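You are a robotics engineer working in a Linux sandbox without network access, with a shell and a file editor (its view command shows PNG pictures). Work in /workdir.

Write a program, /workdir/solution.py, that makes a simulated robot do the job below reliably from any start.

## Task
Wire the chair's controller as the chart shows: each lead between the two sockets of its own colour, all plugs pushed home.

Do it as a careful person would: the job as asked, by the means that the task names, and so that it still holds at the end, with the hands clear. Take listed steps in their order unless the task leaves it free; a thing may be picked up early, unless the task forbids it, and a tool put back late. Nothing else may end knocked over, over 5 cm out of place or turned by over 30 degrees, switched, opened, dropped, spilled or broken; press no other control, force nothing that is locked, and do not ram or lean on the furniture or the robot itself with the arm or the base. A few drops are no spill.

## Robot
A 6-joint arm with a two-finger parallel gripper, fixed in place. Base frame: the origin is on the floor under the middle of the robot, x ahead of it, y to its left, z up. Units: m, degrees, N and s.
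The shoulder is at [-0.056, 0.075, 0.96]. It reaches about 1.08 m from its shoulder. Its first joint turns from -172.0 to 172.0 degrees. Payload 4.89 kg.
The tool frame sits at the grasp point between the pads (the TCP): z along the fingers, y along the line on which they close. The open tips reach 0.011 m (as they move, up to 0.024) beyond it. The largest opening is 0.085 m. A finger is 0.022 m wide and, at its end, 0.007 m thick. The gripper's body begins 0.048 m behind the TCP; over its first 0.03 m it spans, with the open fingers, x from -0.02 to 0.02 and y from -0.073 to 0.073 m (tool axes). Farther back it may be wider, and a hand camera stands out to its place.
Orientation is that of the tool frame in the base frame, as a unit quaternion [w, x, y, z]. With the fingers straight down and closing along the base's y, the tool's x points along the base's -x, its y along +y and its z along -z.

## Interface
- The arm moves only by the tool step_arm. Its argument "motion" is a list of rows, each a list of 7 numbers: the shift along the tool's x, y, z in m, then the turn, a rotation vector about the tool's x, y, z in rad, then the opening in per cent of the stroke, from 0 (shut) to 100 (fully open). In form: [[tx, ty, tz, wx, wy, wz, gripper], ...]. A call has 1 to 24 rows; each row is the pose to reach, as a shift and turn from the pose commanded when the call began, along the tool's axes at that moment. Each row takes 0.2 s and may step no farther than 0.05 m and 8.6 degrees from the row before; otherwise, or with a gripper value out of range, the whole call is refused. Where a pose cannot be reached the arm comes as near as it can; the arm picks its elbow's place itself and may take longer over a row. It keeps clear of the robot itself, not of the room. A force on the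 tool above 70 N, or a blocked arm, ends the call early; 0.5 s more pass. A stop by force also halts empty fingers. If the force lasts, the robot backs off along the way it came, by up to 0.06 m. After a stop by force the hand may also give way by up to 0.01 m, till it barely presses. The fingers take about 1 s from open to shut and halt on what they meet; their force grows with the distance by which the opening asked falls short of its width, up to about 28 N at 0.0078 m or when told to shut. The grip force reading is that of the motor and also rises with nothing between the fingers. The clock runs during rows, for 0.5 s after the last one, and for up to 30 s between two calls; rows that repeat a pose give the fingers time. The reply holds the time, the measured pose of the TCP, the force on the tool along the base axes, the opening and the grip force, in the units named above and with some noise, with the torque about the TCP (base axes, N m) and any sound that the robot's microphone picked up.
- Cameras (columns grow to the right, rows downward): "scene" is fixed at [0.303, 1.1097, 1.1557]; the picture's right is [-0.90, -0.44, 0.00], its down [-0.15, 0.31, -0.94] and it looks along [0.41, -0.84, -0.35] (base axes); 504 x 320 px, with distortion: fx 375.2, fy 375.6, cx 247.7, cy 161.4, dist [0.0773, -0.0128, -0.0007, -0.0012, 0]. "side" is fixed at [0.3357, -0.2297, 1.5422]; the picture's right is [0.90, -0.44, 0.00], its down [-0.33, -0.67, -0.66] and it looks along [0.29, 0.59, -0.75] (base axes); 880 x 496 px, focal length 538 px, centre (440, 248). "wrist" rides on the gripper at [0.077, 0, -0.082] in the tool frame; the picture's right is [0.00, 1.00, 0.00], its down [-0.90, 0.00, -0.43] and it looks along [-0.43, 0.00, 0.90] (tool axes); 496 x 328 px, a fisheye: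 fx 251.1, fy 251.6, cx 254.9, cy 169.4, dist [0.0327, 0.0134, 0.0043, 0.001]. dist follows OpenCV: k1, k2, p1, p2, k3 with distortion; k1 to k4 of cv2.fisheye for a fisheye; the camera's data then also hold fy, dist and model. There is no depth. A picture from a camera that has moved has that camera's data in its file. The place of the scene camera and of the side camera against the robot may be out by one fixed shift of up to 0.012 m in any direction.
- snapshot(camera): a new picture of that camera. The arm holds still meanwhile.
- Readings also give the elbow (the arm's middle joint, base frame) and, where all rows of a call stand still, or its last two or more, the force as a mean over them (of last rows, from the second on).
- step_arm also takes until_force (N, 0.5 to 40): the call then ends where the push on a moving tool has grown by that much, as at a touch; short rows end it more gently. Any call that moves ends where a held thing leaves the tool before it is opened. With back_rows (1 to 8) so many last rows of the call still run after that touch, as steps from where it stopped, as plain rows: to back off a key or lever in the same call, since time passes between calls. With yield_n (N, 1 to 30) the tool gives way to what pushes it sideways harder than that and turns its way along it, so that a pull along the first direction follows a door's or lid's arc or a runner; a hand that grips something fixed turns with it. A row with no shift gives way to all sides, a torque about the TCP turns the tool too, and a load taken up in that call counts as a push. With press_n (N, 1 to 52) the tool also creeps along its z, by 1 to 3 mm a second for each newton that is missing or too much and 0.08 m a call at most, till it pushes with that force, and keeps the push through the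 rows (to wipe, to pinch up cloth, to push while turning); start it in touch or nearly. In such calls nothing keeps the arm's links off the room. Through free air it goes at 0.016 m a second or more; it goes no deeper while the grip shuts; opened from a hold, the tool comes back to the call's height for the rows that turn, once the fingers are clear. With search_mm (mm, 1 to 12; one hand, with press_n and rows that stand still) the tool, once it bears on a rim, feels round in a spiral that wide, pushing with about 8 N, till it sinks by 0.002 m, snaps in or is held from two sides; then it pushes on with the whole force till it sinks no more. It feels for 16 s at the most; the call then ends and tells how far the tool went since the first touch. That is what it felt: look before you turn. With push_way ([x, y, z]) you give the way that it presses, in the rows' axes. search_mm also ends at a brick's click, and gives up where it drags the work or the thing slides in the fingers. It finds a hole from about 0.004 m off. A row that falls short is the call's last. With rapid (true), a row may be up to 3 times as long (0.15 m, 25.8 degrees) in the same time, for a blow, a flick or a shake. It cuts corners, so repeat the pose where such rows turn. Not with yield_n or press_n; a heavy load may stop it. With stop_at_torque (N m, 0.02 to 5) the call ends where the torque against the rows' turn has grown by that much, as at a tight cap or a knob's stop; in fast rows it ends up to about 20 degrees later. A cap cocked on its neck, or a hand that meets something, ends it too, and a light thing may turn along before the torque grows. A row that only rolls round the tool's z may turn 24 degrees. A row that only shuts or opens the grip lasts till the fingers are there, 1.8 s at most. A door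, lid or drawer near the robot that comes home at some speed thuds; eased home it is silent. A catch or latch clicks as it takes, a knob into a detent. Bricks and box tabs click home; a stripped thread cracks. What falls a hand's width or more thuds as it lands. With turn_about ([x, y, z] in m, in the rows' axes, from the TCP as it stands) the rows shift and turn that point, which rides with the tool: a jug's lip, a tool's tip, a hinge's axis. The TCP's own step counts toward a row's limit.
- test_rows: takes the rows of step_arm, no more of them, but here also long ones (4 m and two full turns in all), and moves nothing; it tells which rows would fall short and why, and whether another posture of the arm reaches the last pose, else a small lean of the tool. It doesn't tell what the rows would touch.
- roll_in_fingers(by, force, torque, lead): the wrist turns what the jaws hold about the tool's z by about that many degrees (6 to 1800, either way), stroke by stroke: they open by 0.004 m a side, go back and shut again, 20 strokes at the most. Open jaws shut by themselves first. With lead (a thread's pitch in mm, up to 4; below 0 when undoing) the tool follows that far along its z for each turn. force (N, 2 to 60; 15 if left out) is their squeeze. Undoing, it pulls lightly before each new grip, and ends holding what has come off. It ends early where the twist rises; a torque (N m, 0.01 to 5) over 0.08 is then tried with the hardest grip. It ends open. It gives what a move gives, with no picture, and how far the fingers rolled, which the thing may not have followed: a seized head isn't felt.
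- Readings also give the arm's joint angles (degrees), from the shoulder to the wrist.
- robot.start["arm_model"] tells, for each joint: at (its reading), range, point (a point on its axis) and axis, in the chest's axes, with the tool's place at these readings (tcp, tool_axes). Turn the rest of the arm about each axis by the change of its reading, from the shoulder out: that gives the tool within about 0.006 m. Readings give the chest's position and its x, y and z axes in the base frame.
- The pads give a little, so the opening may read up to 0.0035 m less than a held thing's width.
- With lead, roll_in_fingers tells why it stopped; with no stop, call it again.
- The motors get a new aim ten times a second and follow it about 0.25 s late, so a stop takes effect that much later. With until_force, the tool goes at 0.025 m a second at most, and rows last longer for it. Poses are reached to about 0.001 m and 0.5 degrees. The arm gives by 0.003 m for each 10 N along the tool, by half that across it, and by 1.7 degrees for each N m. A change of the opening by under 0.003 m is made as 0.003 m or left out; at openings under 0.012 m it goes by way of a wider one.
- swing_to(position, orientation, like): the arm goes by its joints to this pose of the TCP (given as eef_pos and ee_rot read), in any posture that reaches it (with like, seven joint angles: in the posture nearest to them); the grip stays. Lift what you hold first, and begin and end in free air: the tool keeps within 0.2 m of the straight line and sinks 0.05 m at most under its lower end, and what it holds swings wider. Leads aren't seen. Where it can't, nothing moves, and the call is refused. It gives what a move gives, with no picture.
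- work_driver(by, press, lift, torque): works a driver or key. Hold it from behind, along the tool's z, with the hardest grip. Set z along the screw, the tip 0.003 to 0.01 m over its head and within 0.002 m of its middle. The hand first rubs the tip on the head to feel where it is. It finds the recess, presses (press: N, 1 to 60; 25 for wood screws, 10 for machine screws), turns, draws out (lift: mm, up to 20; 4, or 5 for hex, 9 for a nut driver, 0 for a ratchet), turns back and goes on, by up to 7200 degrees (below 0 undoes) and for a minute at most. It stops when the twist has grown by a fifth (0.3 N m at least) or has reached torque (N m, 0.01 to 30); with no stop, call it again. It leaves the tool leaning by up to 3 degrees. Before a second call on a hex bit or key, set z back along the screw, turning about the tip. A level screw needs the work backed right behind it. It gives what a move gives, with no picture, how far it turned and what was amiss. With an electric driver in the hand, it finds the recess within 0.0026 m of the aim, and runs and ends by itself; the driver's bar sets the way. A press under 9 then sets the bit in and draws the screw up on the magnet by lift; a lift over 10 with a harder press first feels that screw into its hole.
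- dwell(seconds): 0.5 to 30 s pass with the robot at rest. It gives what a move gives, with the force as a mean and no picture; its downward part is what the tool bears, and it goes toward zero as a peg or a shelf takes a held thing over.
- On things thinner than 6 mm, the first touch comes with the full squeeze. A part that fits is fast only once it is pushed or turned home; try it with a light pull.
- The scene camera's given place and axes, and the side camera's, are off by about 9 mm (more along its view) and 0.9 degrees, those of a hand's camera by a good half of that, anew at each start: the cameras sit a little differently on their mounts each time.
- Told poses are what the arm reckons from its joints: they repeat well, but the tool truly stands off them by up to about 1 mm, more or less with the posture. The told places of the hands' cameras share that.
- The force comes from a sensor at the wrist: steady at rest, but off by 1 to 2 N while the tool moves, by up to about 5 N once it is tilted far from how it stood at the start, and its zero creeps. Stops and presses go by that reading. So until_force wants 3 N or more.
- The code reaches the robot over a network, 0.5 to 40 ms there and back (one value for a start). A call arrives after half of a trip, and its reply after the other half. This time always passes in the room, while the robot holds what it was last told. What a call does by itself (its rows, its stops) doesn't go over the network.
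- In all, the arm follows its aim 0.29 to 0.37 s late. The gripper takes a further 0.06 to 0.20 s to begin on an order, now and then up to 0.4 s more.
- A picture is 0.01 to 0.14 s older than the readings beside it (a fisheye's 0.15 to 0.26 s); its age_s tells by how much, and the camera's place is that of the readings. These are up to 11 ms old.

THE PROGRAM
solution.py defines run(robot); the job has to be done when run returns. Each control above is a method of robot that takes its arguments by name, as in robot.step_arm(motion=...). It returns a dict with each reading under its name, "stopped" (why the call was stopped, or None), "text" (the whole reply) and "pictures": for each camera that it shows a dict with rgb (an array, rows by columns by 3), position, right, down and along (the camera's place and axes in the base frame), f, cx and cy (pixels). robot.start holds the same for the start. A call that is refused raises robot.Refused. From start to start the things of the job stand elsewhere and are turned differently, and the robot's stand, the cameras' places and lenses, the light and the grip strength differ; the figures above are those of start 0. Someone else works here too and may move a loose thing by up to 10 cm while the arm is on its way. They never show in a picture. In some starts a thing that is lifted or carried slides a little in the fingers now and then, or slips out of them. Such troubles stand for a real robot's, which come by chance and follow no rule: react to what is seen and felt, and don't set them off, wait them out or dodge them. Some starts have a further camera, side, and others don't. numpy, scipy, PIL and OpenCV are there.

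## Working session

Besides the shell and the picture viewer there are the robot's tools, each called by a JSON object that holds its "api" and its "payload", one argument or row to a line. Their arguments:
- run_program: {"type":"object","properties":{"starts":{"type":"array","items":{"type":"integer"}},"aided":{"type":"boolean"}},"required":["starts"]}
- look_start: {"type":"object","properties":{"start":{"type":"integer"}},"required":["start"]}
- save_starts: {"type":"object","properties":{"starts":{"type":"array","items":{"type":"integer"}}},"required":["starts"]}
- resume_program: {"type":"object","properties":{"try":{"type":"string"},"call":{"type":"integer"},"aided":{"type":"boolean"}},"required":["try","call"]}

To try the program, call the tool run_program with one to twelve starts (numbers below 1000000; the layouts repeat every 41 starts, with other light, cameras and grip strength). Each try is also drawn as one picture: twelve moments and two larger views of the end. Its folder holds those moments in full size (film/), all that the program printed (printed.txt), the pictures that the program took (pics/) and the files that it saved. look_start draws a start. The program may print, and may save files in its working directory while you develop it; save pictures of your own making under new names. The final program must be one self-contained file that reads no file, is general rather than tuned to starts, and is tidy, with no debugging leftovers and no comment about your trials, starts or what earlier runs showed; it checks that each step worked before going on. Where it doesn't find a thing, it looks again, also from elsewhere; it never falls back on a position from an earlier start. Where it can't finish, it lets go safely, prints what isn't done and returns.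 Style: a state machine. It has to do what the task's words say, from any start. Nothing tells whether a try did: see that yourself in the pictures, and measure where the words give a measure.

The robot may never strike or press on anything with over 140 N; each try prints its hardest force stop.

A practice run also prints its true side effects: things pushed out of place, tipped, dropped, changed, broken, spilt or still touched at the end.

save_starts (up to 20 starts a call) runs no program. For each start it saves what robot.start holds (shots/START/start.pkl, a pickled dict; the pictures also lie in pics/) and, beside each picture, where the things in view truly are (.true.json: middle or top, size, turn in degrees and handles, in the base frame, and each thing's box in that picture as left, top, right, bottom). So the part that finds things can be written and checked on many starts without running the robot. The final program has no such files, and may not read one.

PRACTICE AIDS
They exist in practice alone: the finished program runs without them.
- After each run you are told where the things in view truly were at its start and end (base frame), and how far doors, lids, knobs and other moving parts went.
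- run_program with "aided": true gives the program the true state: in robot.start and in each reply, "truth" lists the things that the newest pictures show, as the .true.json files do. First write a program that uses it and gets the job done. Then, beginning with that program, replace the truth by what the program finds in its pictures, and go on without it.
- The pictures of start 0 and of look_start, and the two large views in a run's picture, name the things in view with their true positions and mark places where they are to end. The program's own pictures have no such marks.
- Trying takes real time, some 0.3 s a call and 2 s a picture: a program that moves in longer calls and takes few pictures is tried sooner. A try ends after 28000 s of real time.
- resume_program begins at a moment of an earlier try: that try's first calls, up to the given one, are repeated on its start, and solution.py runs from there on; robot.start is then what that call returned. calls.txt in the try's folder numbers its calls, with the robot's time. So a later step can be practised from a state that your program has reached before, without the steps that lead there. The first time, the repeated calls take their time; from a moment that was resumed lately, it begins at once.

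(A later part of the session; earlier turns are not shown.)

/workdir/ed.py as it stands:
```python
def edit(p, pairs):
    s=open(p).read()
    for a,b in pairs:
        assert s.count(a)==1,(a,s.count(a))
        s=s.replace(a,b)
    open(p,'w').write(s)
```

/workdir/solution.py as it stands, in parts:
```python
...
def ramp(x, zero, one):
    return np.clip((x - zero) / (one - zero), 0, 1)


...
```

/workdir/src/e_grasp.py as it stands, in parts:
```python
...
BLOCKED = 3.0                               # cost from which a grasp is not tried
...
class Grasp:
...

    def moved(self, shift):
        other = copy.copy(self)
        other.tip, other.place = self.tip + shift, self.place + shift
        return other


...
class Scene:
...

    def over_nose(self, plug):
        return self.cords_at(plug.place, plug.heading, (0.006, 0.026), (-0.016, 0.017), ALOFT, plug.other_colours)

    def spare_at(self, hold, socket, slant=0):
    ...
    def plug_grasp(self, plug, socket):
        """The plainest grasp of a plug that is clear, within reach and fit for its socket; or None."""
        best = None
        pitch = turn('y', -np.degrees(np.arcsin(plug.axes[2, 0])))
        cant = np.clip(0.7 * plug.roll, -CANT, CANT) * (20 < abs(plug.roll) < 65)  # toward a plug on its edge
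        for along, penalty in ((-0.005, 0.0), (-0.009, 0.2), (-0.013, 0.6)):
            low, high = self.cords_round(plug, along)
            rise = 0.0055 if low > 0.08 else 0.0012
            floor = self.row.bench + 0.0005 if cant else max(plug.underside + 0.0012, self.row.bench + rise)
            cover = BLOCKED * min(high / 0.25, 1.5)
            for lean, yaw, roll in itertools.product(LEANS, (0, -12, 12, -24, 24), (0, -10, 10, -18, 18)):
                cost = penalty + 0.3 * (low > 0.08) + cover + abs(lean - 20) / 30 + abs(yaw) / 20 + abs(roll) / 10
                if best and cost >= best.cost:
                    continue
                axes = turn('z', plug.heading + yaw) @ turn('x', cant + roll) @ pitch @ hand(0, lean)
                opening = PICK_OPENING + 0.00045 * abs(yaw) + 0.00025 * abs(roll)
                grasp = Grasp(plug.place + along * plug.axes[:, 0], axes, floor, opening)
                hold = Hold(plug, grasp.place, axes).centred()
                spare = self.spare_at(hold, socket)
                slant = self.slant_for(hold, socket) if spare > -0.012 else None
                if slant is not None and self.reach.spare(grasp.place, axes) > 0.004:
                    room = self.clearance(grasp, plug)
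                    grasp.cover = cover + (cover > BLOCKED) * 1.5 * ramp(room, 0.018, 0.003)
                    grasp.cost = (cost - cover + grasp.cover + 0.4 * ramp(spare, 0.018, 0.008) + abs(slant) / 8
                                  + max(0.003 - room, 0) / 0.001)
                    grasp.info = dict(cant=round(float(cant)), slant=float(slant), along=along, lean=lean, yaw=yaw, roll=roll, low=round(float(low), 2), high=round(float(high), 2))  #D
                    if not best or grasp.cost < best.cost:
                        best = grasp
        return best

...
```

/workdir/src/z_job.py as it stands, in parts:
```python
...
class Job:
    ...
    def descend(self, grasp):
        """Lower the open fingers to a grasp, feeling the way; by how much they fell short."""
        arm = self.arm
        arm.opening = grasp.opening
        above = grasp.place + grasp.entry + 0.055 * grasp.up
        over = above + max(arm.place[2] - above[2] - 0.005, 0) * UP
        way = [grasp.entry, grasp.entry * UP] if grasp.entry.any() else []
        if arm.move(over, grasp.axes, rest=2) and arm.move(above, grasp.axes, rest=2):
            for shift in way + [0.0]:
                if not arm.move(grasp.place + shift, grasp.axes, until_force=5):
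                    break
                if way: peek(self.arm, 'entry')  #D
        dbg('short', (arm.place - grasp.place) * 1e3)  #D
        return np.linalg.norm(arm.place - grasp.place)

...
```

```bash
cd /workdir && python3 - <<'E'
from ed import edit
edit('src/e_grasp.py',[
("""                    grasp.cover = cover + (cover > BLOCKED) * 1.5 * ramp(room, 0.018, 0.003)
                    grasp.cost = (cost - cover + grasp.cover + 0.4 * ramp(spare, 0.018, 0.008) + abs(slant) / 8
                                  + max(0.003 - room, 0) / 0.001)
""","""                    cramped = 1.5 * ramp(room, 0.018, 0.003) * (cover > BLOCKED)  # a cord brushed aside needs room
                    grasp.cover = cover + cramped
                    grasp.cost = (cost + cramped + 0.4 * ramp(spare, 0.018, 0.008) + abs(slant) / 8
                                  + max(0.003 - room, 0) / 0.001)
"""),
("""    def over_nose(self, plug):
""","""    def over_nose(self, plug):
        \"\"\"How much cord of other leads lies over the plug's nose.\"\"\"
"""),
("""    def moved(self, shift):
        other = copy.copy(self)
""","""    def moved(self, shift):
        \"\"\"The same pose, shifted.\"\"\"
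        other = copy.copy(self)
"""),
])
edit('src/z_job.py',[
('''        """Lower the open fingers to a grasp, feeling the way; by how much they fell short."""''',
 '''        """Bring the open fingers to a grasp by way of its entry, feeling the way; by how much they fell short."""'''),
])
E
python3 build.py final; awk 'length>120' solution.py; python3 lint.py; grep -n 'dbg\|peek\|truth\|#D\|log(' solution.py; wc -l solution.py; sed -n '/    def way_in/,/    def cord_grasp/p;/    def carry/,/    def align/p;/    def regrip/,/    def check_all/p' solution.py
```

```text
unused top []
View [] []
Socket [] []
Row [] []
Plug [] []
Grasp [] []
Hold [] []
Scene [] []
Reach [] []
Arm [] []
Job [] []
undefined set()
102:    logs = np.log((cv2.GaussianBlur(image, (0, 0), 0.7) + 3) / (bench + 3).astype(np.float32))
1629 solution.py
    def way_in(self, plug, grasp):
        """For a plug under a cord: where the hand can come down freely, to brush that cord aside; or None.

        Along the plug the fingers pass at its flanks, and across it they pass over its top."""
        along = (grasp.tip - plug.place) @ plug.axes[:, 0]
        options = []
        for ahead, aside in grid(np.arange(-5, 3) * 0.015, np.arange(-3, 4) * 0.015):
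            shift = turn('z', plug.heading) @ [ahead, aside, 0]
            low, high = self.cords_round(plug.moved(shift), along)
            high += self.over_nose(plug.moved(shift))
            entry = shift + (PLUG_HEIGHT + 0.001 if aside else 0.001) * UP
            steps = [grasp.moved(entry - share * shift) for share in (0, 0.33, 0.67)]
            if high < 0.25 and all(min(self.clearance(step, plug), self.reach.spare(step.place, step.axes)) > 0.002
                                   for step in steps):
                options.append((6 * high + (0.7 if aside else 2 * low) + 20 * np.linalg.norm(shift), entry))
        return min(options, key=lambda option: option[0])[1] if options else None

    def cord_grasp(self, plug, cord, tries):
    def carry(self):
        """Bring the plug before its socket, over the leads that are already in."""
        arm, plug = self.arm, self.plug
        out = self.grasp.entry * [1, 1, 0]
        if not out.any() and self.scene.over_nose(plug) > 0.2:
            out = -0.035 * unit(plug.axes[:, 0] * [1, 1, 0])
        if out.any():                   # it is first drawn out from under a cord, just off the bench
            arm.shift(0.003 * UP, rest=0)
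        place = self.held.place + out
        lifted = np.array([*(place - 0.008 * self.row.into)[:2], self.socket.place[2] + 0.025])
        poses = [self.hold.tool_pose(point, self.held.axes) for point in (place, lifted)]
        self.way_back, self.slant = [], 0
        for pose in poses + [self.at_socket(0.028, 0.025), self.at_socket(0.017)]:
            free = np.linalg.norm(arm.place - pose[0]) < 0.002 or arm.tow(*pose)
            if not self.holding:
                return self.lost
            if not free:
                return self.put_down
            self.way_back.insert(0, pose)
        return self.align

    def align(self):
    def regrip(self):
        """Take hold of a plug that sticks in its socket."""
        arm, row = self.arm, self.row
        plug = Plug(self.plug.colour, self.socket.place - row.before(self.plug.place) * row.into, row.axes)
        underside = plug.place[2] - LYING
        opening = PICK_OPENING + 0.0008 * min(abs(self.plug.heading - row.heading), 12)
        grasps = (Grasp(plug.place - 0.007 * row.into, hand(row.heading, lean), underside + 0.001, opening)
                  for lean in LEANS)
        grasp = next((g for g in grasps if self.scene.spare_at(Hold(plug, g.place, g.axes), self.socket) > 0.015), None)
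        if not grasp:
            return self.press
        if self.descend(grasp) < 0.005:
            arm.grip(0.0)
            if abs(arm.width - PLUG_WIDTH) < 0.002:
                self.hold = Hold(plug, arm.place, arm.axes).centred()
                self.pushes, self.slant = 1, 0
                self.way_back = [self.at_socket(gap) for gap in (0.03, 0.09, 0.09)]
                arm.snapped = False
                return self.push
        self.socket.misses += 1
        return self.lost

    def press(self):
        """Push on the back of a plug that is too far off to be gripped, with a fingertip at each side of its boot."""
        arm, row = self.arm, self.row
        axes = hand(row.heading, 45)
        foremost = -FINGER_WIDTH / 2 * axes[:, 0]
        gap = row.before(self.plug.place) - SEATED
        tip = self.socket.place + (BODY[0, 0] - SEATED - gap - 0.006) * row.into - foremost
        grasp = Grasp(tip, axes, tip[2] - foremost[2], PICK_OPENING)
        if self.descend(grasp) < 0.005:
            arm.grip(BOOT_OPENING)
            if gap > 0.003:             # it sags, so its back is eased upward
                arm.shift((gap + 0.008) * (row.into + 0.2 * UP), until_force=30)
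            arm.shift((row.before(arm.tip) - row.before(tip) + gap + 0.015) * row.into, until_force=30)
            self.socket.latched += 1
            arm.shift((row.before(arm.tip) - row.before(tip)) * row.into)
        self.let_go()
        self.socket.misses += 1
        return self.inspect

    def check_all(self):
```

{"api": "run_program", "payload": {
  "starts": [31,32,33,34,35,36,37,38,39,40]
}}

```text
start 31: the program ran to its end; ended at 574 s after 393 calls; force stops 0; side effects: none; picture: runs/042_start31/film.png
truly, at the start (base frame, m): red lead middle [0.493, 0.478, 0.743]; red plug middle [0.6, 0.399, 0.747], turned -104.0 degrees; red plug middle [0.623, 0.501, 0.747], turned -102.0 degrees; blue lead middle [0.478, 0.583, 0.745]; blue plug middle [0.61, 0.602, 0.747], turned -60.0 degrees; blue plug middle [0.554, 0.69, 0.747], turned -57.0 degrees; yellow lead middle [0.536, 0.388, 0.744]; yellow plug middle [0.662, 0.375, 0.747], turned -117.0 degrees; yellow plug middle [0.616, 0.282, 0.747], turned -116.0 degrees; green lead middle [0.514, 0.168, 0.743]; green plug middle [0.645, 0.165, 0.747], turned -117.0 degrees; green plug middle [0.603, 0.07, 0.747], turned -108.0 degrees; white lead middle [0.427, 0.074, 0.744]; white plug middle [0.539, 0.152, 0.747], turned -79.0 degrees; white plug middle [0.556, 0.017, 0.747], turned -92.0 degrees
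truly, at the end (base frame, m): red lead middle [0.58, 0.442, 0.761]; red plug middle [0.7, 0.384, 0.782], turned -90.0 degrees; red plug middle [0.7, 0.495, 0.782], turned -90.0 degrees; blue lead middle [0.604, 0.488, 0.771]; blue plug middle [0.7, 0.342, 0.782], turned -90.0 degrees; blue plug middle [0.7, 0.635, 0.782], turned -90.0 degrees; yellow lead middle [0.584, 0.204, 0.761]; yellow plug middle [0.7, 0.258, 0.782], turned -90.0 degrees; yellow plug middle [0.7, 0.135, 0.782], turned -90.0 degrees; green lead middle [0.601, 0.157, 0.764]; green plug middle [0.7, 0.3, 0.782], turned -90.0 degrees; green plug middle [0.7, 0.042, 0.782], turned -90.0 degrees; white lead middle [0.6, 0.095, 0.764]; white plug middle [0.7, 0.216, 0.782], turned -90.0 degrees; white plug middle [0.7, -0.05, 0.782], turned -90.0 degrees; limit switch middle [0.906, 0.802, 0.753], turned -90.0 degrees
A green plug has left the fingers.
All leads are wired.

start 32: the program ran to its end; ended at 543 s after 354 calls; force stops 0; side effects: none; picture: runs/042_start32/film.png
truly, at the start (base frame, m): red lead middle [0.568, 0.44, 0.743]; red plug middle [0.675, 0.361, 0.747], turned -104.0 degrees; red plug middle [0.7, 0.462, 0.747], turned -102.0 degrees; blue lead middle [0.579, 0.556, 0.743]; blue plug middle [0.712, 0.551, 0.747], turned -68.0 degrees; blue plug middle [0.674, 0.647, 0.747], turned -68.0 degrees; yellow lead middle [0.51, 0.26, 0.743]; yellow plug middle [0.636, 0.302, 0.747], turned -95.0 degrees; yellow plug middle [0.628, 0.198, 0.747], turned -95.0 degrees; green lead middle [0.49, 0.089, 0.743]; green plug middle [0.612, 0.14, 0.747], turned -90.0 degrees; green plug middle [0.611, 0.036, 0.747], turned -90.0 degrees; white lead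 middle [0.517, -0.17, 0.743]; white plug middle [0.596, -0.063, 0.747], turned -60.0 degrees; white plug middle [0.648, -0.154, 0.747], turned -60.0 degrees
truly, at the end (base frame, m): red lead middle [0.63, 0.388, 0.762]; red plug middle [0.75, 0.334, 0.782], turned -90.0 degrees; red plug middle [0.75, 0.445, 0.782], turned -90.0 degrees; blue lead middle [0.654, 0.438, 0.771]; blue plug middle [0.75, 0.292, 0.782], turned -90.0 degrees; blue plug middle [0.75, 0.585, 0.782], turned -90.0 degrees; yellow lead middle [0.631, 0.147, 0.762]; yellow plug middle [0.75, 0.208, 0.782], turned -90.0 degrees; yellow plug middle [0.75, 0.085, 0.782], turned -90.0 degrees; green lead middle [0.646, 0.122, 0.766]; green plug middle [0.75, 0.25, 0.782], turned -90.0 degrees; green plug middle [0.75, -0.008, 0.782], turned -90.0 degrees; white lead middle [0.646, 0.034, 0.769]; white plug middle [0.75, 0.166, 0.782], turned -90.0 degrees; white plug middle [0.75, -0.1, 0.782], turned -90.0 degrees; limit switch middle [0.956, 0.752, 0.753], turned -90.0 degrees
All leads are wired.

start 33: the program ran to its end; ended at 862 s after 553 calls; force stops 0; side effects: none; picture: runs/042_start33/film.png
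truly, at the start (base frame, m): red lead middle [0.633, 0.356, 0.748]; red plug middle [0.753, 0.298, 0.747], turned -73.0 degrees; red plug middle [0.723, 0.397, 0.747], turned -73.0 degrees; blue lead middle [0.562, 0.461, 0.744]; blue plug middle [0.659, 0.367, 0.748], turned -112.0 degrees; blue plug middle [0.693, 0.466, 0.747], turned -111.0 degrees; yellow lead middle [0.662, 0.192, 0.743]; yellow plug middle [0.786, 0.238, 0.747], turned -93.0 degrees; yellow plug middle [0.781, 0.134, 0.747], turned -93.0 degrees; green lead middle [0.561, 0.099, 0.743]; green plug middle [0.651, 0.197, 0.747], turned -66.0 degrees; green plug middle [0.693, 0.1, 0.747], turned -66.0 degrees; white lead middle [0.69, -0.244, 0.743]; white plug middle [0.766, -0.135, 0.747], turned -58.0 degrees; white plug middle [0.821, -0.223, 0.747], turned -58.0 degrees
truly, at the end (base frame, m): red lead middle [0.754, 0.379, 0.764]; red plug middle [0.85, 0.285, 0.782], turned -90.0 degrees; red plug middle [0.85, 0.395, 0.782], turned -90.0 degrees; blue lead middle [0.754, 0.389, 0.768]; blue plug middle [0.85, 0.243, 0.782], turned -90.0 degrees; blue plug middle [0.85, 0.536, 0.782], turned -90.0 degrees; yellow lead middle [0.733, 0.088, 0.758]; yellow plug middle [0.85, 0.159, 0.782], turned -91.0 degrees; yellow plug middle [0.848, 0.035, 0.783], turned -91.0 degrees; green lead middle [0.751, 0.078, 0.764]; green plug middle [0.85, 0.2, 0.782], turned -90.0 degrees; green plug middle [0.85, -0.057, 0.782], turned -92.0 degrees; white lead middle [0.748, -0.02, 0.763]; white plug middle [0.85, 0.116, 0.782], turned -88.0 degrees; white plug middle [0.85, -0.15, 0.782], turned -91.0 degrees; limit switch middle [1.143, 0.659, 0.753], turned -92.0 degrees
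A green plug was missed by the fingers.
A green plug was missed by the fingers.
A green plug lay awkwardly and had to be moved by its cord.
A green plug was missed by the fingers.
A green plug was missed by the fingers.
A green plug lay awkwardly and had to be moved by its cord.
A green plug is not where it was seen.
A green plug is not where it was seen.
A green plug lay awkwardly and had to be moved by its cord.
All leads are wired.

start 34: the program ran to its end; ended at 522 s after 350 calls; force stops 0; side effects: none; picture: runs/042_start34/film.png
truly, at the start (base frame, m): red lead middle [0.467, 0.462, 0.744]; red plug middle [0.598, 0.431, 0.747], turned -80.0 degrees; red plug middle [0.576, 0.537, 0.747], turned -79.0 degrees; blue lead middle [0.578, 0.709, 0.743]; blue plug middle [0.707, 0.681, 0.747], turned -79.0 degrees; blue plug middle [0.688, 0.783, 0.747], turned -79.0 degrees; yellow lead middle [0.556, 0.41, 0.743]; yellow plug middle [0.678, 0.46, 0.747], turned -91.0 degrees; yellow plug middle [0.677, 0.356, 0.747], turned -91.0 degrees; green lead middle [0.523, 0.216, 0.743]; green plug middle [0.606, 0.323, 0.747], turned -70.0 degrees; green plug middle [0.642, 0.225, 0.747], turned -70.0 degrees; white lead middle [0.431, 0.081, 0.741]; white plug middle [0.522, 0.176, 0.747], turned -67.0 degrees; white plug middle [0.563, 0.081, 0.747], turned -67.0 degrees
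truly, at the end (base frame, m): red lead middle [0.63, 0.492, 0.761]; red plug middle [0.75, 0.434, 0.782], turned -90.0 degrees; red plug middle [0.75, 0.545, 0.782], turned -90.0 degrees; blue lead middle [0.654, 0.538, 0.771]; blue plug middle [0.75, 0.392, 0.782], turned -90.0 degrees; blue plug middle [0.75, 0.685, 0.782], turned -90.0 degrees; yellow lead middle [0.654, 0.198, 0.763]; yellow plug middle [0.75, 0.308, 0.782], turned -90.0 degrees; yellow plug middle [0.75, 0.185, 0.782], turned -90.0 degrees; green lead middle [0.65, 0.217, 0.761]; green plug middle [0.75, 0.35, 0.782], turned -90.0 degrees; green plug middle [0.75, 0.092, 0.782], turned -91.0 degrees; white lead middle [0.649, 0.14, 0.761]; white plug middle [0.75, 0.266, 0.782], turned -90.0 degrees; white plug middle [0.75, 0.0, 0.782], turned -90.0 degrees; limit switch middle [1.043, 0.808, 0.753], turned -92.0 degrees
All leads are wired.

start 35: the program ran to its end; ended at 541 s after 360 calls; force stops 0; side effects: none; picture: runs/042_start35/film.png
truly, at the start (base frame, m): red lead middle [0.674, 0.414, 0.745]; red plug middle [0.793, 0.36, 0.747], turned -92.0 degrees; red plug middle [0.796, 0.464, 0.747], turned -92.0 degrees; blue lead middle [0.575, 0.604, 0.743]; blue plug middle [0.689, 0.535, 0.747], turned -98.0 degrees; blue plug middle [0.703, 0.638, 0.747], turned -98.0 degrees; yellow lead middle [0.617, 0.28, 0.743]; yellow plug middle [0.705, 0.379, 0.747], turned -64.0 degrees; yellow plug middle [0.75, 0.284, 0.747], turned -66.0 degrees; green lead middle [0.612, 0.225, 0.746]; green plug middle [0.745, 0.229, 0.748], turned -112.0 degrees; green plug middle [0.706, 0.132, 0.747], turned -111.0 degrees; white lead middle [0.634, 0.119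, 0.745]; white plug middle [0.751, 0.178, 0.747], turned -89.0 degrees; white plug middle [0.76, 0.074, 0.747], turned -86.0 degrees
truly, at the end (base frame, m): red lead middle [0.732, 0.488, 0.761]; red plug middle [0.85, 0.435, 0.782], turned -90.0 degrees; red plug middle [0.85, 0.546, 0.782], turned -90.0 degrees; blue lead middle [0.754, 0.539, 0.771]; blue plug middle [0.85, 0.393, 0.782], turned -90.0 degrees; blue plug middle [0.85, 0.685, 0.782], turned -90.0 degrees; yellow lead middle [0.731, 0.251, 0.76]; yellow plug middle [0.85, 0.309, 0.782], turned -90.0 degrees; yellow plug middle [0.85, 0.186, 0.782], turned -90.0 degrees; green lead middle [0.745, 0.219, 0.767]; green plug middle [0.85, 0.351, 0.782], turned -90.0 degrees; green plug middle [0.85, 0.092, 0.782], turned -90.0 degrees; white lead middle [0.748, 0.134, 0.761]; white plug middle [0.85, 0.266, 0.782], turned -89.0 degrees; white plug middle [0.85, 0.0, 0.782], turned -90.0 degrees
A white plug may have come loose.
A white plug is not home.
All leads are wired.

start 36: the program ran to its end; ended at 532 s after 359 calls; force stops 0; side effects: none; picture: runs/042_start36/film.png
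truly, at the start (base frame, m): red lead middle [0.624, 0.433, 0.743]; red plug middle [0.757, 0.434, 0.747], turned -67.0 degrees; red plug middle [0.716, 0.529, 0.747], turned -67.0 degrees; blue lead middle [0.594, 0.685, 0.743]; blue plug middle [0.691, 0.594, 0.747], turned -110.0 degrees; blue plug middle [0.726, 0.692, 0.747], turned -110.0 degrees; yellow lead middle [0.687, 0.16, 0.743]; yellow plug middle [0.79, 0.243, 0.747], turned -74.0 degrees; yellow plug middle [0.819, 0.143, 0.747], turned -74.0 degrees; green lead middle [0.566, 0.202, 0.744]; green plug middle [0.683, 0.276, 0.747], turned -81.0 degrees; green plug middle [0.692, 0.151, 0.747], turned -90.0 degrees; white lead middle [0.551, -0.002, 0.742]; white plug middle [0.674, 0.047, 0.747], turned -91.0 degrees; white plug middle [0.672, -0.057, 0.747], turned -91.0 degrees
truly, at the end (base frame, m): red lead middle [0.73, 0.437, 0.761]; red plug middle [0.85, 0.384, 0.782], turned -90.0 degrees; red plug middle [0.85, 0.495, 0.782], turned -90.0 degrees; blue lead middle [0.754, 0.489, 0.771]; blue plug middle [0.85, 0.342, 0.782], turned -91.0 degrees; blue plug middle [0.85, 0.635, 0.782], turned -90.0 degrees; yellow lead middle [0.731, 0.192, 0.761]; yellow plug middle [0.85, 0.258, 0.782], turned -90.0 degrees; yellow plug middle [0.85, 0.135, 0.782], turned -90.0 degrees; green lead middle [0.745, 0.172, 0.768]; green plug middle [0.85, 0.3, 0.782], turned -89.0 degrees; green plug middle [0.85, 0.042, 0.782], turned -90.0 degrees; white lead middle [0.746, 0.084, 0.77]; white plug middle [0.85, 0.216, 0.782], turned -90.0 degrees; white plug middle [0.85, -0.05, 0.782], turned -90.0 degrees; limit switch middle [1.056, 0.802, 0.753], turned -90.0 degrees
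All leads are wired.

start 37: the program ran to its end; ended at 597 s after 401 calls; force stops 0; side effects: none; picture: runs/042_start37/film.png
truly, at the start (base frame, m): red lead middle [0.628, 0.46, 0.743]; red plug middle [0.699, 0.346, 0.747], turned -123.0 degrees; red plug middle [0.756, 0.434, 0.747], turned -125.0 degrees; blue lead middle [0.594, 0.555, 0.745]; blue plug middle [0.723, 0.549, 0.747], turned -72.0 degrees; blue plug middle [0.696, 0.641, 0.747], turned -68.0 degrees; yellow lead middle [0.613, 0.272, 0.743]; yellow plug middle [0.745, 0.284, 0.747], turned -108.0 degrees; yellow plug middle [0.713, 0.185, 0.747], turned -108.0 degrees; green lead middle [0.606, 0.104, 0.744]; green plug middle [0.741, 0.123, 0.747], turned -101.0 degrees; green plug middle [0.708, 0.023, 0.747], turned -104.0 degrees; white lead middle [0.517, 0.028, 0.743]; white plug middle [0.645, 0.067, 0.747], turned -97.0 degrees; white plug middle [0.631, -0.037, 0.747], turned -97.0 degrees
truly, at the end (base frame, m): red lead middle [0.68, 0.387, 0.762]; red plug middle [0.8, 0.334, 0.782], turned -90.0 degrees; red plug middle [0.8, 0.445, 0.782], turned -90.0 degrees; blue lead middle [0.704, 0.438, 0.771]; blue plug middle [0.8, 0.292, 0.782], turned -90.0 degrees; blue plug middle [0.8, 0.585, 0.782], turned -90.0 degrees; yellow lead middle [0.681, 0.147, 0.761]; yellow plug middle [0.8, 0.208, 0.782], turned -90.0 degrees; yellow plug middle [0.8, 0.085, 0.782], turned -90.0 degrees; green lead middle [0.696, 0.122, 0.764]; green plug middle [0.8, 0.25, 0.782], turned -90.0 degrees; green plug middle [0.8, -0.008, 0.782], turned -90.0 degrees; white lead middle [0.697, 0.033, 0.767]; white plug middle [0.8, 0.166, 0.782], turned -90.0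 degrees; white plug middle [0.8, -0.1, 0.782], turned -90.0 degrees
A white plug was put down, to be taken afresh.
All leads are wired.

start 38: the program ran to its end; ended at 569 s after 379 calls; force stops 0; side effects: none; picture: runs/042_start38/film.png
truly, at the start (base frame, m): red lead middle [0.547, 0.352, 0.742]; red plug middle [0.669, 0.303, 0.747], turned -89.0 degrees; red plug middle [0.668, 0.406, 0.747], turned -89.0 degrees; blue lead middle [0.563, 0.621, 0.743]; blue plug middle [0.672, 0.546, 0.747], turned -101.0 degrees; blue plug middle [0.693, 0.648, 0.747], turned -101.0 degrees; yellow lead middle [0.678, 0.432, 0.743]; yellow plug middle [0.807, 0.46, 0.747], turned -101.0 degrees; yellow plug middle [0.788, 0.358, 0.747], turned -101.0 degrees; green lead middle [0.634, 0.254, 0.748]; green plug middle [0.758, 0.288, 0.747], turned -96.0 degrees; green plug middle [0.747, 0.184, 0.747], turned -96.0 degrees; white lead middle [0.651, 0.031, 0.743]; white plug middle [0.775, 0.078, 0.747], turned -92.0 degrees; white plug middle [0.771, -0.026, 0.747], turned -92.0 degrees
truly, at the end (base frame, m): red lead middle [0.73, 0.442, 0.762]; red plug middle [0.85, 0.385, 0.782], turned -90.0 degrees; red plug middle [0.85, 0.496, 0.782], turned -90.0 degrees; blue lead middle [0.756, 0.489, 0.764]; blue plug middle [0.85, 0.343, 0.782], turned -90.0 degrees; blue plug middle [0.85, 0.636, 0.782], turned -90.0 degrees; yellow lead middle [0.731, 0.195, 0.762]; yellow plug middle [0.85, 0.259, 0.782], turned -90.0 degrees; yellow plug middle [0.85, 0.135, 0.782], turned -90.0 degrees; green lead middle [0.747, 0.175, 0.765]; green plug middle [0.85, 0.3, 0.782], turned -90.0 degrees; green plug middle [0.85, 0.043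, 0.782], turned -90.0 degrees; white lead middle [0.749, 0.084, 0.761]; white plug middle [0.85, 0.216, 0.782], turned -90.0 degrees; white plug middle [0.85, -0.05, 0.782], turned -90.0 degrees; limit switch middle [1.143, 0.759, 0.753], turned -92.0 degrees
A red plug lay awkwardly and had to be moved by its cord.
All leads are wired.

start 39: the program ran to its end; ended at 539 s after 361 calls; force stops 0; side effects: none; picture: runs/042_start39/film.png
truly, at the start (base frame, m): red lead middle [0.467, 0.342, 0.743]; red plug middle [0.599, 0.323, 0.747], turned -75.0 degrees; red plug middle [0.572, 0.424, 0.747], turned -75.0 degrees; blue lead middle [0.58, 0.582, 0.743]; blue plug middle [0.709, 0.61, 0.747], turned -54.0 degrees; blue plug middle [0.649, 0.695, 0.747], turned -54.0 degrees; yellow lead middle [0.581, 0.155, 0.743]; yellow plug middle [0.69, 0.231, 0.747], turned -78.0 degrees; yellow plug middle [0.711, 0.129, 0.747], turned -78.0 degrees; green lead middle [0.499, 0.087, 0.745]; green plug middle [0.593, 0.182, 0.747], turned -67.0 degrees; green plug middle [0.631, 0.085, 0.747], turned -68.0 degrees; white lead middle [0.587, -0.095, 0.743]; white plug middle [0.696, -0.02, 0.747], turned -79.0 degrees; white plug middle [0.717, -0.122, 0.747], turned -79.0 degrees
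truly, at the end (base frame, m): red lead middle [0.63, 0.442, 0.761]; red plug middle [0.75, 0.385, 0.782], turned -90.0 degrees; red plug middle [0.75, 0.495, 0.782], turned -90.0 degrees; blue lead middle [0.654, 0.489, 0.771]; blue plug middle [0.75, 0.343, 0.782], turned -90.0 degrees; blue plug middle [0.75, 0.636, 0.782], turned -90.0 degrees; yellow lead middle [0.631, 0.195, 0.761]; yellow plug middle [0.75, 0.258, 0.782], turned -90.0 degrees; yellow plug middle [0.75, 0.135, 0.782], turned -90.0 degrees; green lead middle [0.645, 0.172, 0.768]; green plug middle [0.75, 0.3, 0.782], turned -90.0 degrees; green plug middle [0.75, 0.043, 0.782], turned -90.0 degrees; white lead middle [0.646, 0.085, 0.769]; white plug middle [0.75, 0.216, 0.782], turned -90.0 degrees; white plug middle [0.75, -0.05, 0.782], turned -90.0 degrees
All leads are wired.

start 40: the program ran to its end; ended at 606 s after 410 calls; force stops 0; side effects: none; picture: runs/042_start40/film.png
truly, at the start (base frame, m): red lead middle [0.557, 0.247, 0.745]; red plug middle [0.675, 0.186, 0.747], turned -94.0 degrees; red plug middle [0.683, 0.29, 0.747], turned -94.0 degrees; blue lead middle [0.612, 0.606, 0.743]; blue plug middle [0.714, 0.521, 0.747], turned -106.0 degrees; blue plug middle [0.744, 0.621, 0.747], turned -106.0 degrees; yellow lead middle [0.631, 0.314, 0.743]; yellow plug middle [0.763, 0.33, 0.747], turned -106.0 degrees; yellow plug middle [0.734, 0.23, 0.747], turned -106.0 degrees; green lead middle [0.633, 0.046, 0.743]; green plug middle [0.751, 0.105, 0.747], turned -87.0 degrees; green plug middle [0.757, 0.001, 0.747], turned -87.0 degrees; white lead middle [0.523, -0.101, 0.743]; white plug middle [0.653, -0.075, 0.747], turned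 -102.0 degrees; white plug middle [0.632, -0.177, 0.747], turned -102.0 degrees
truly, at the end (base frame, m): red lead middle [0.68, 0.342, 0.761]; red plug middle [0.8, 0.284, 0.782], turned -90.0 degrees; red plug middle [0.8, 0.395, 0.782], turned -90.0 degrees; blue lead middle [0.704, 0.388, 0.77]; blue plug middle [0.8, 0.242, 0.782], turned -90.0 degrees; blue plug middle [0.8, 0.535, 0.782], turned -90.0 degrees; yellow lead middle [0.681, 0.096, 0.761]; yellow plug middle [0.8, 0.158, 0.782], turned -90.0 degrees; yellow plug middle [0.8, 0.035, 0.782], turned -90.0 degrees; green lead middle [0.696, 0.072, 0.765]; green plug middle [0.8, 0.2, 0.782], turned -90.0 degrees; green plug middle [0.8, -0.058, 0.782], turned -90.0 degrees; white lead middle [0.697, -0.016, 0.768]; white plug middle [0.8, 0.116, 0.782], turned -90.0 degrees; white plug middle [0.8, -0.15, 0.782], turned -90.0 degrees; limit switch middle [1.093, 0.658, 0.753], turned -92.0 degrees
A red plug has left the fingers.
All leads are wired.
```

```bash
cd /workdir && cp -r src tmp/src_042 && cp solution.py tmp/solution_042.py; ls runs/042_start33 runs/042_start33/film | head -30; ls runs/042_start33/pics | tail -24 | tr '\n' ' '; tail -3 runs/042_start33/calls.txt
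```

```text
runs/042_start33:
calls.txt
film
film.png
pics
printed.txt
solution.py

runs/042_start33/film:
00_0s.png
01_35s.png
02_66s.png
03_114s.png
04_163s.png
05_207s.png
06_289s.png
07_362s.png
08_500s.png
09_687s.png
10_764s.png
11_862s.png
572_wrist.json 572_wrist.png 583_wrist.json 583_wrist.png 585_wrist.json 585_wrist.png 587_wrist.json 587_wrist.png 590_wrist.json 590_wrist.png 592_wrist.json 592_wrist.png 594_wrist.json 594_wrist.png 596_wrist.json 596_wrist.png 598_wrist.json 598_wrist.png 600_wrist.json 600_wrist.png 602_wrist.json 602_wrist.png 604_wrist.json 604_wrist.png 551 860.1 s step_arm
552 860.1 s snapshot
553 861.9 s step_arm
```

View /workdir/runs/042_start33/film.png

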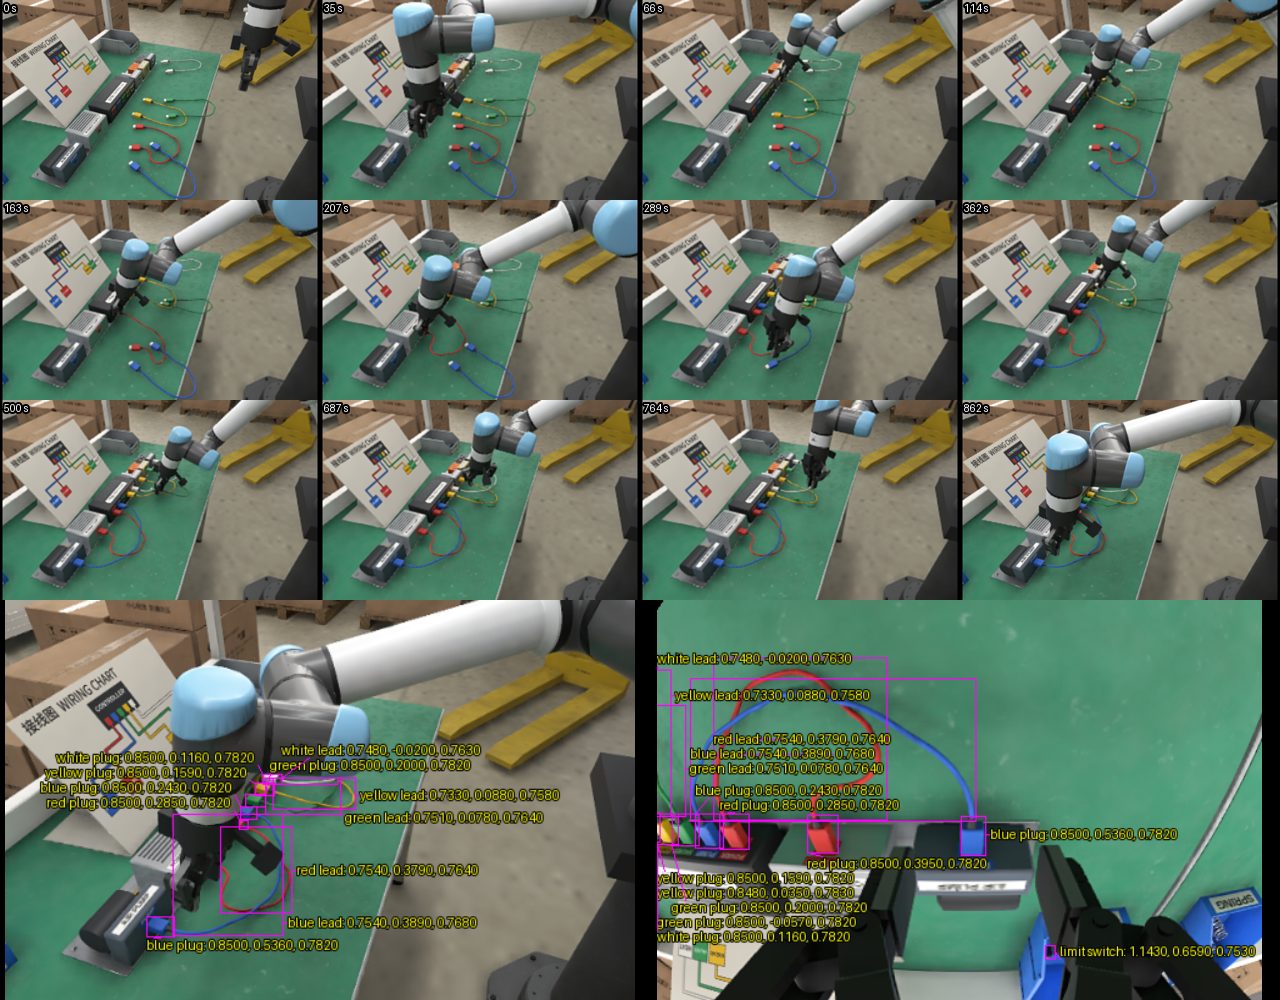

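```bash
cd /workdir && wc -l src/*.py solution.py
```

```text
    91 src/a_base.py
    68 src/b_view.py
   227 src/c_sockets.py
   325 src/d_plugs.py
   303 src/e_grasp.py
   142 src/f_arm.py
    48 src/y_debug.py
   525 src/z_job.py
  1629 solution.py
  3358 total
```

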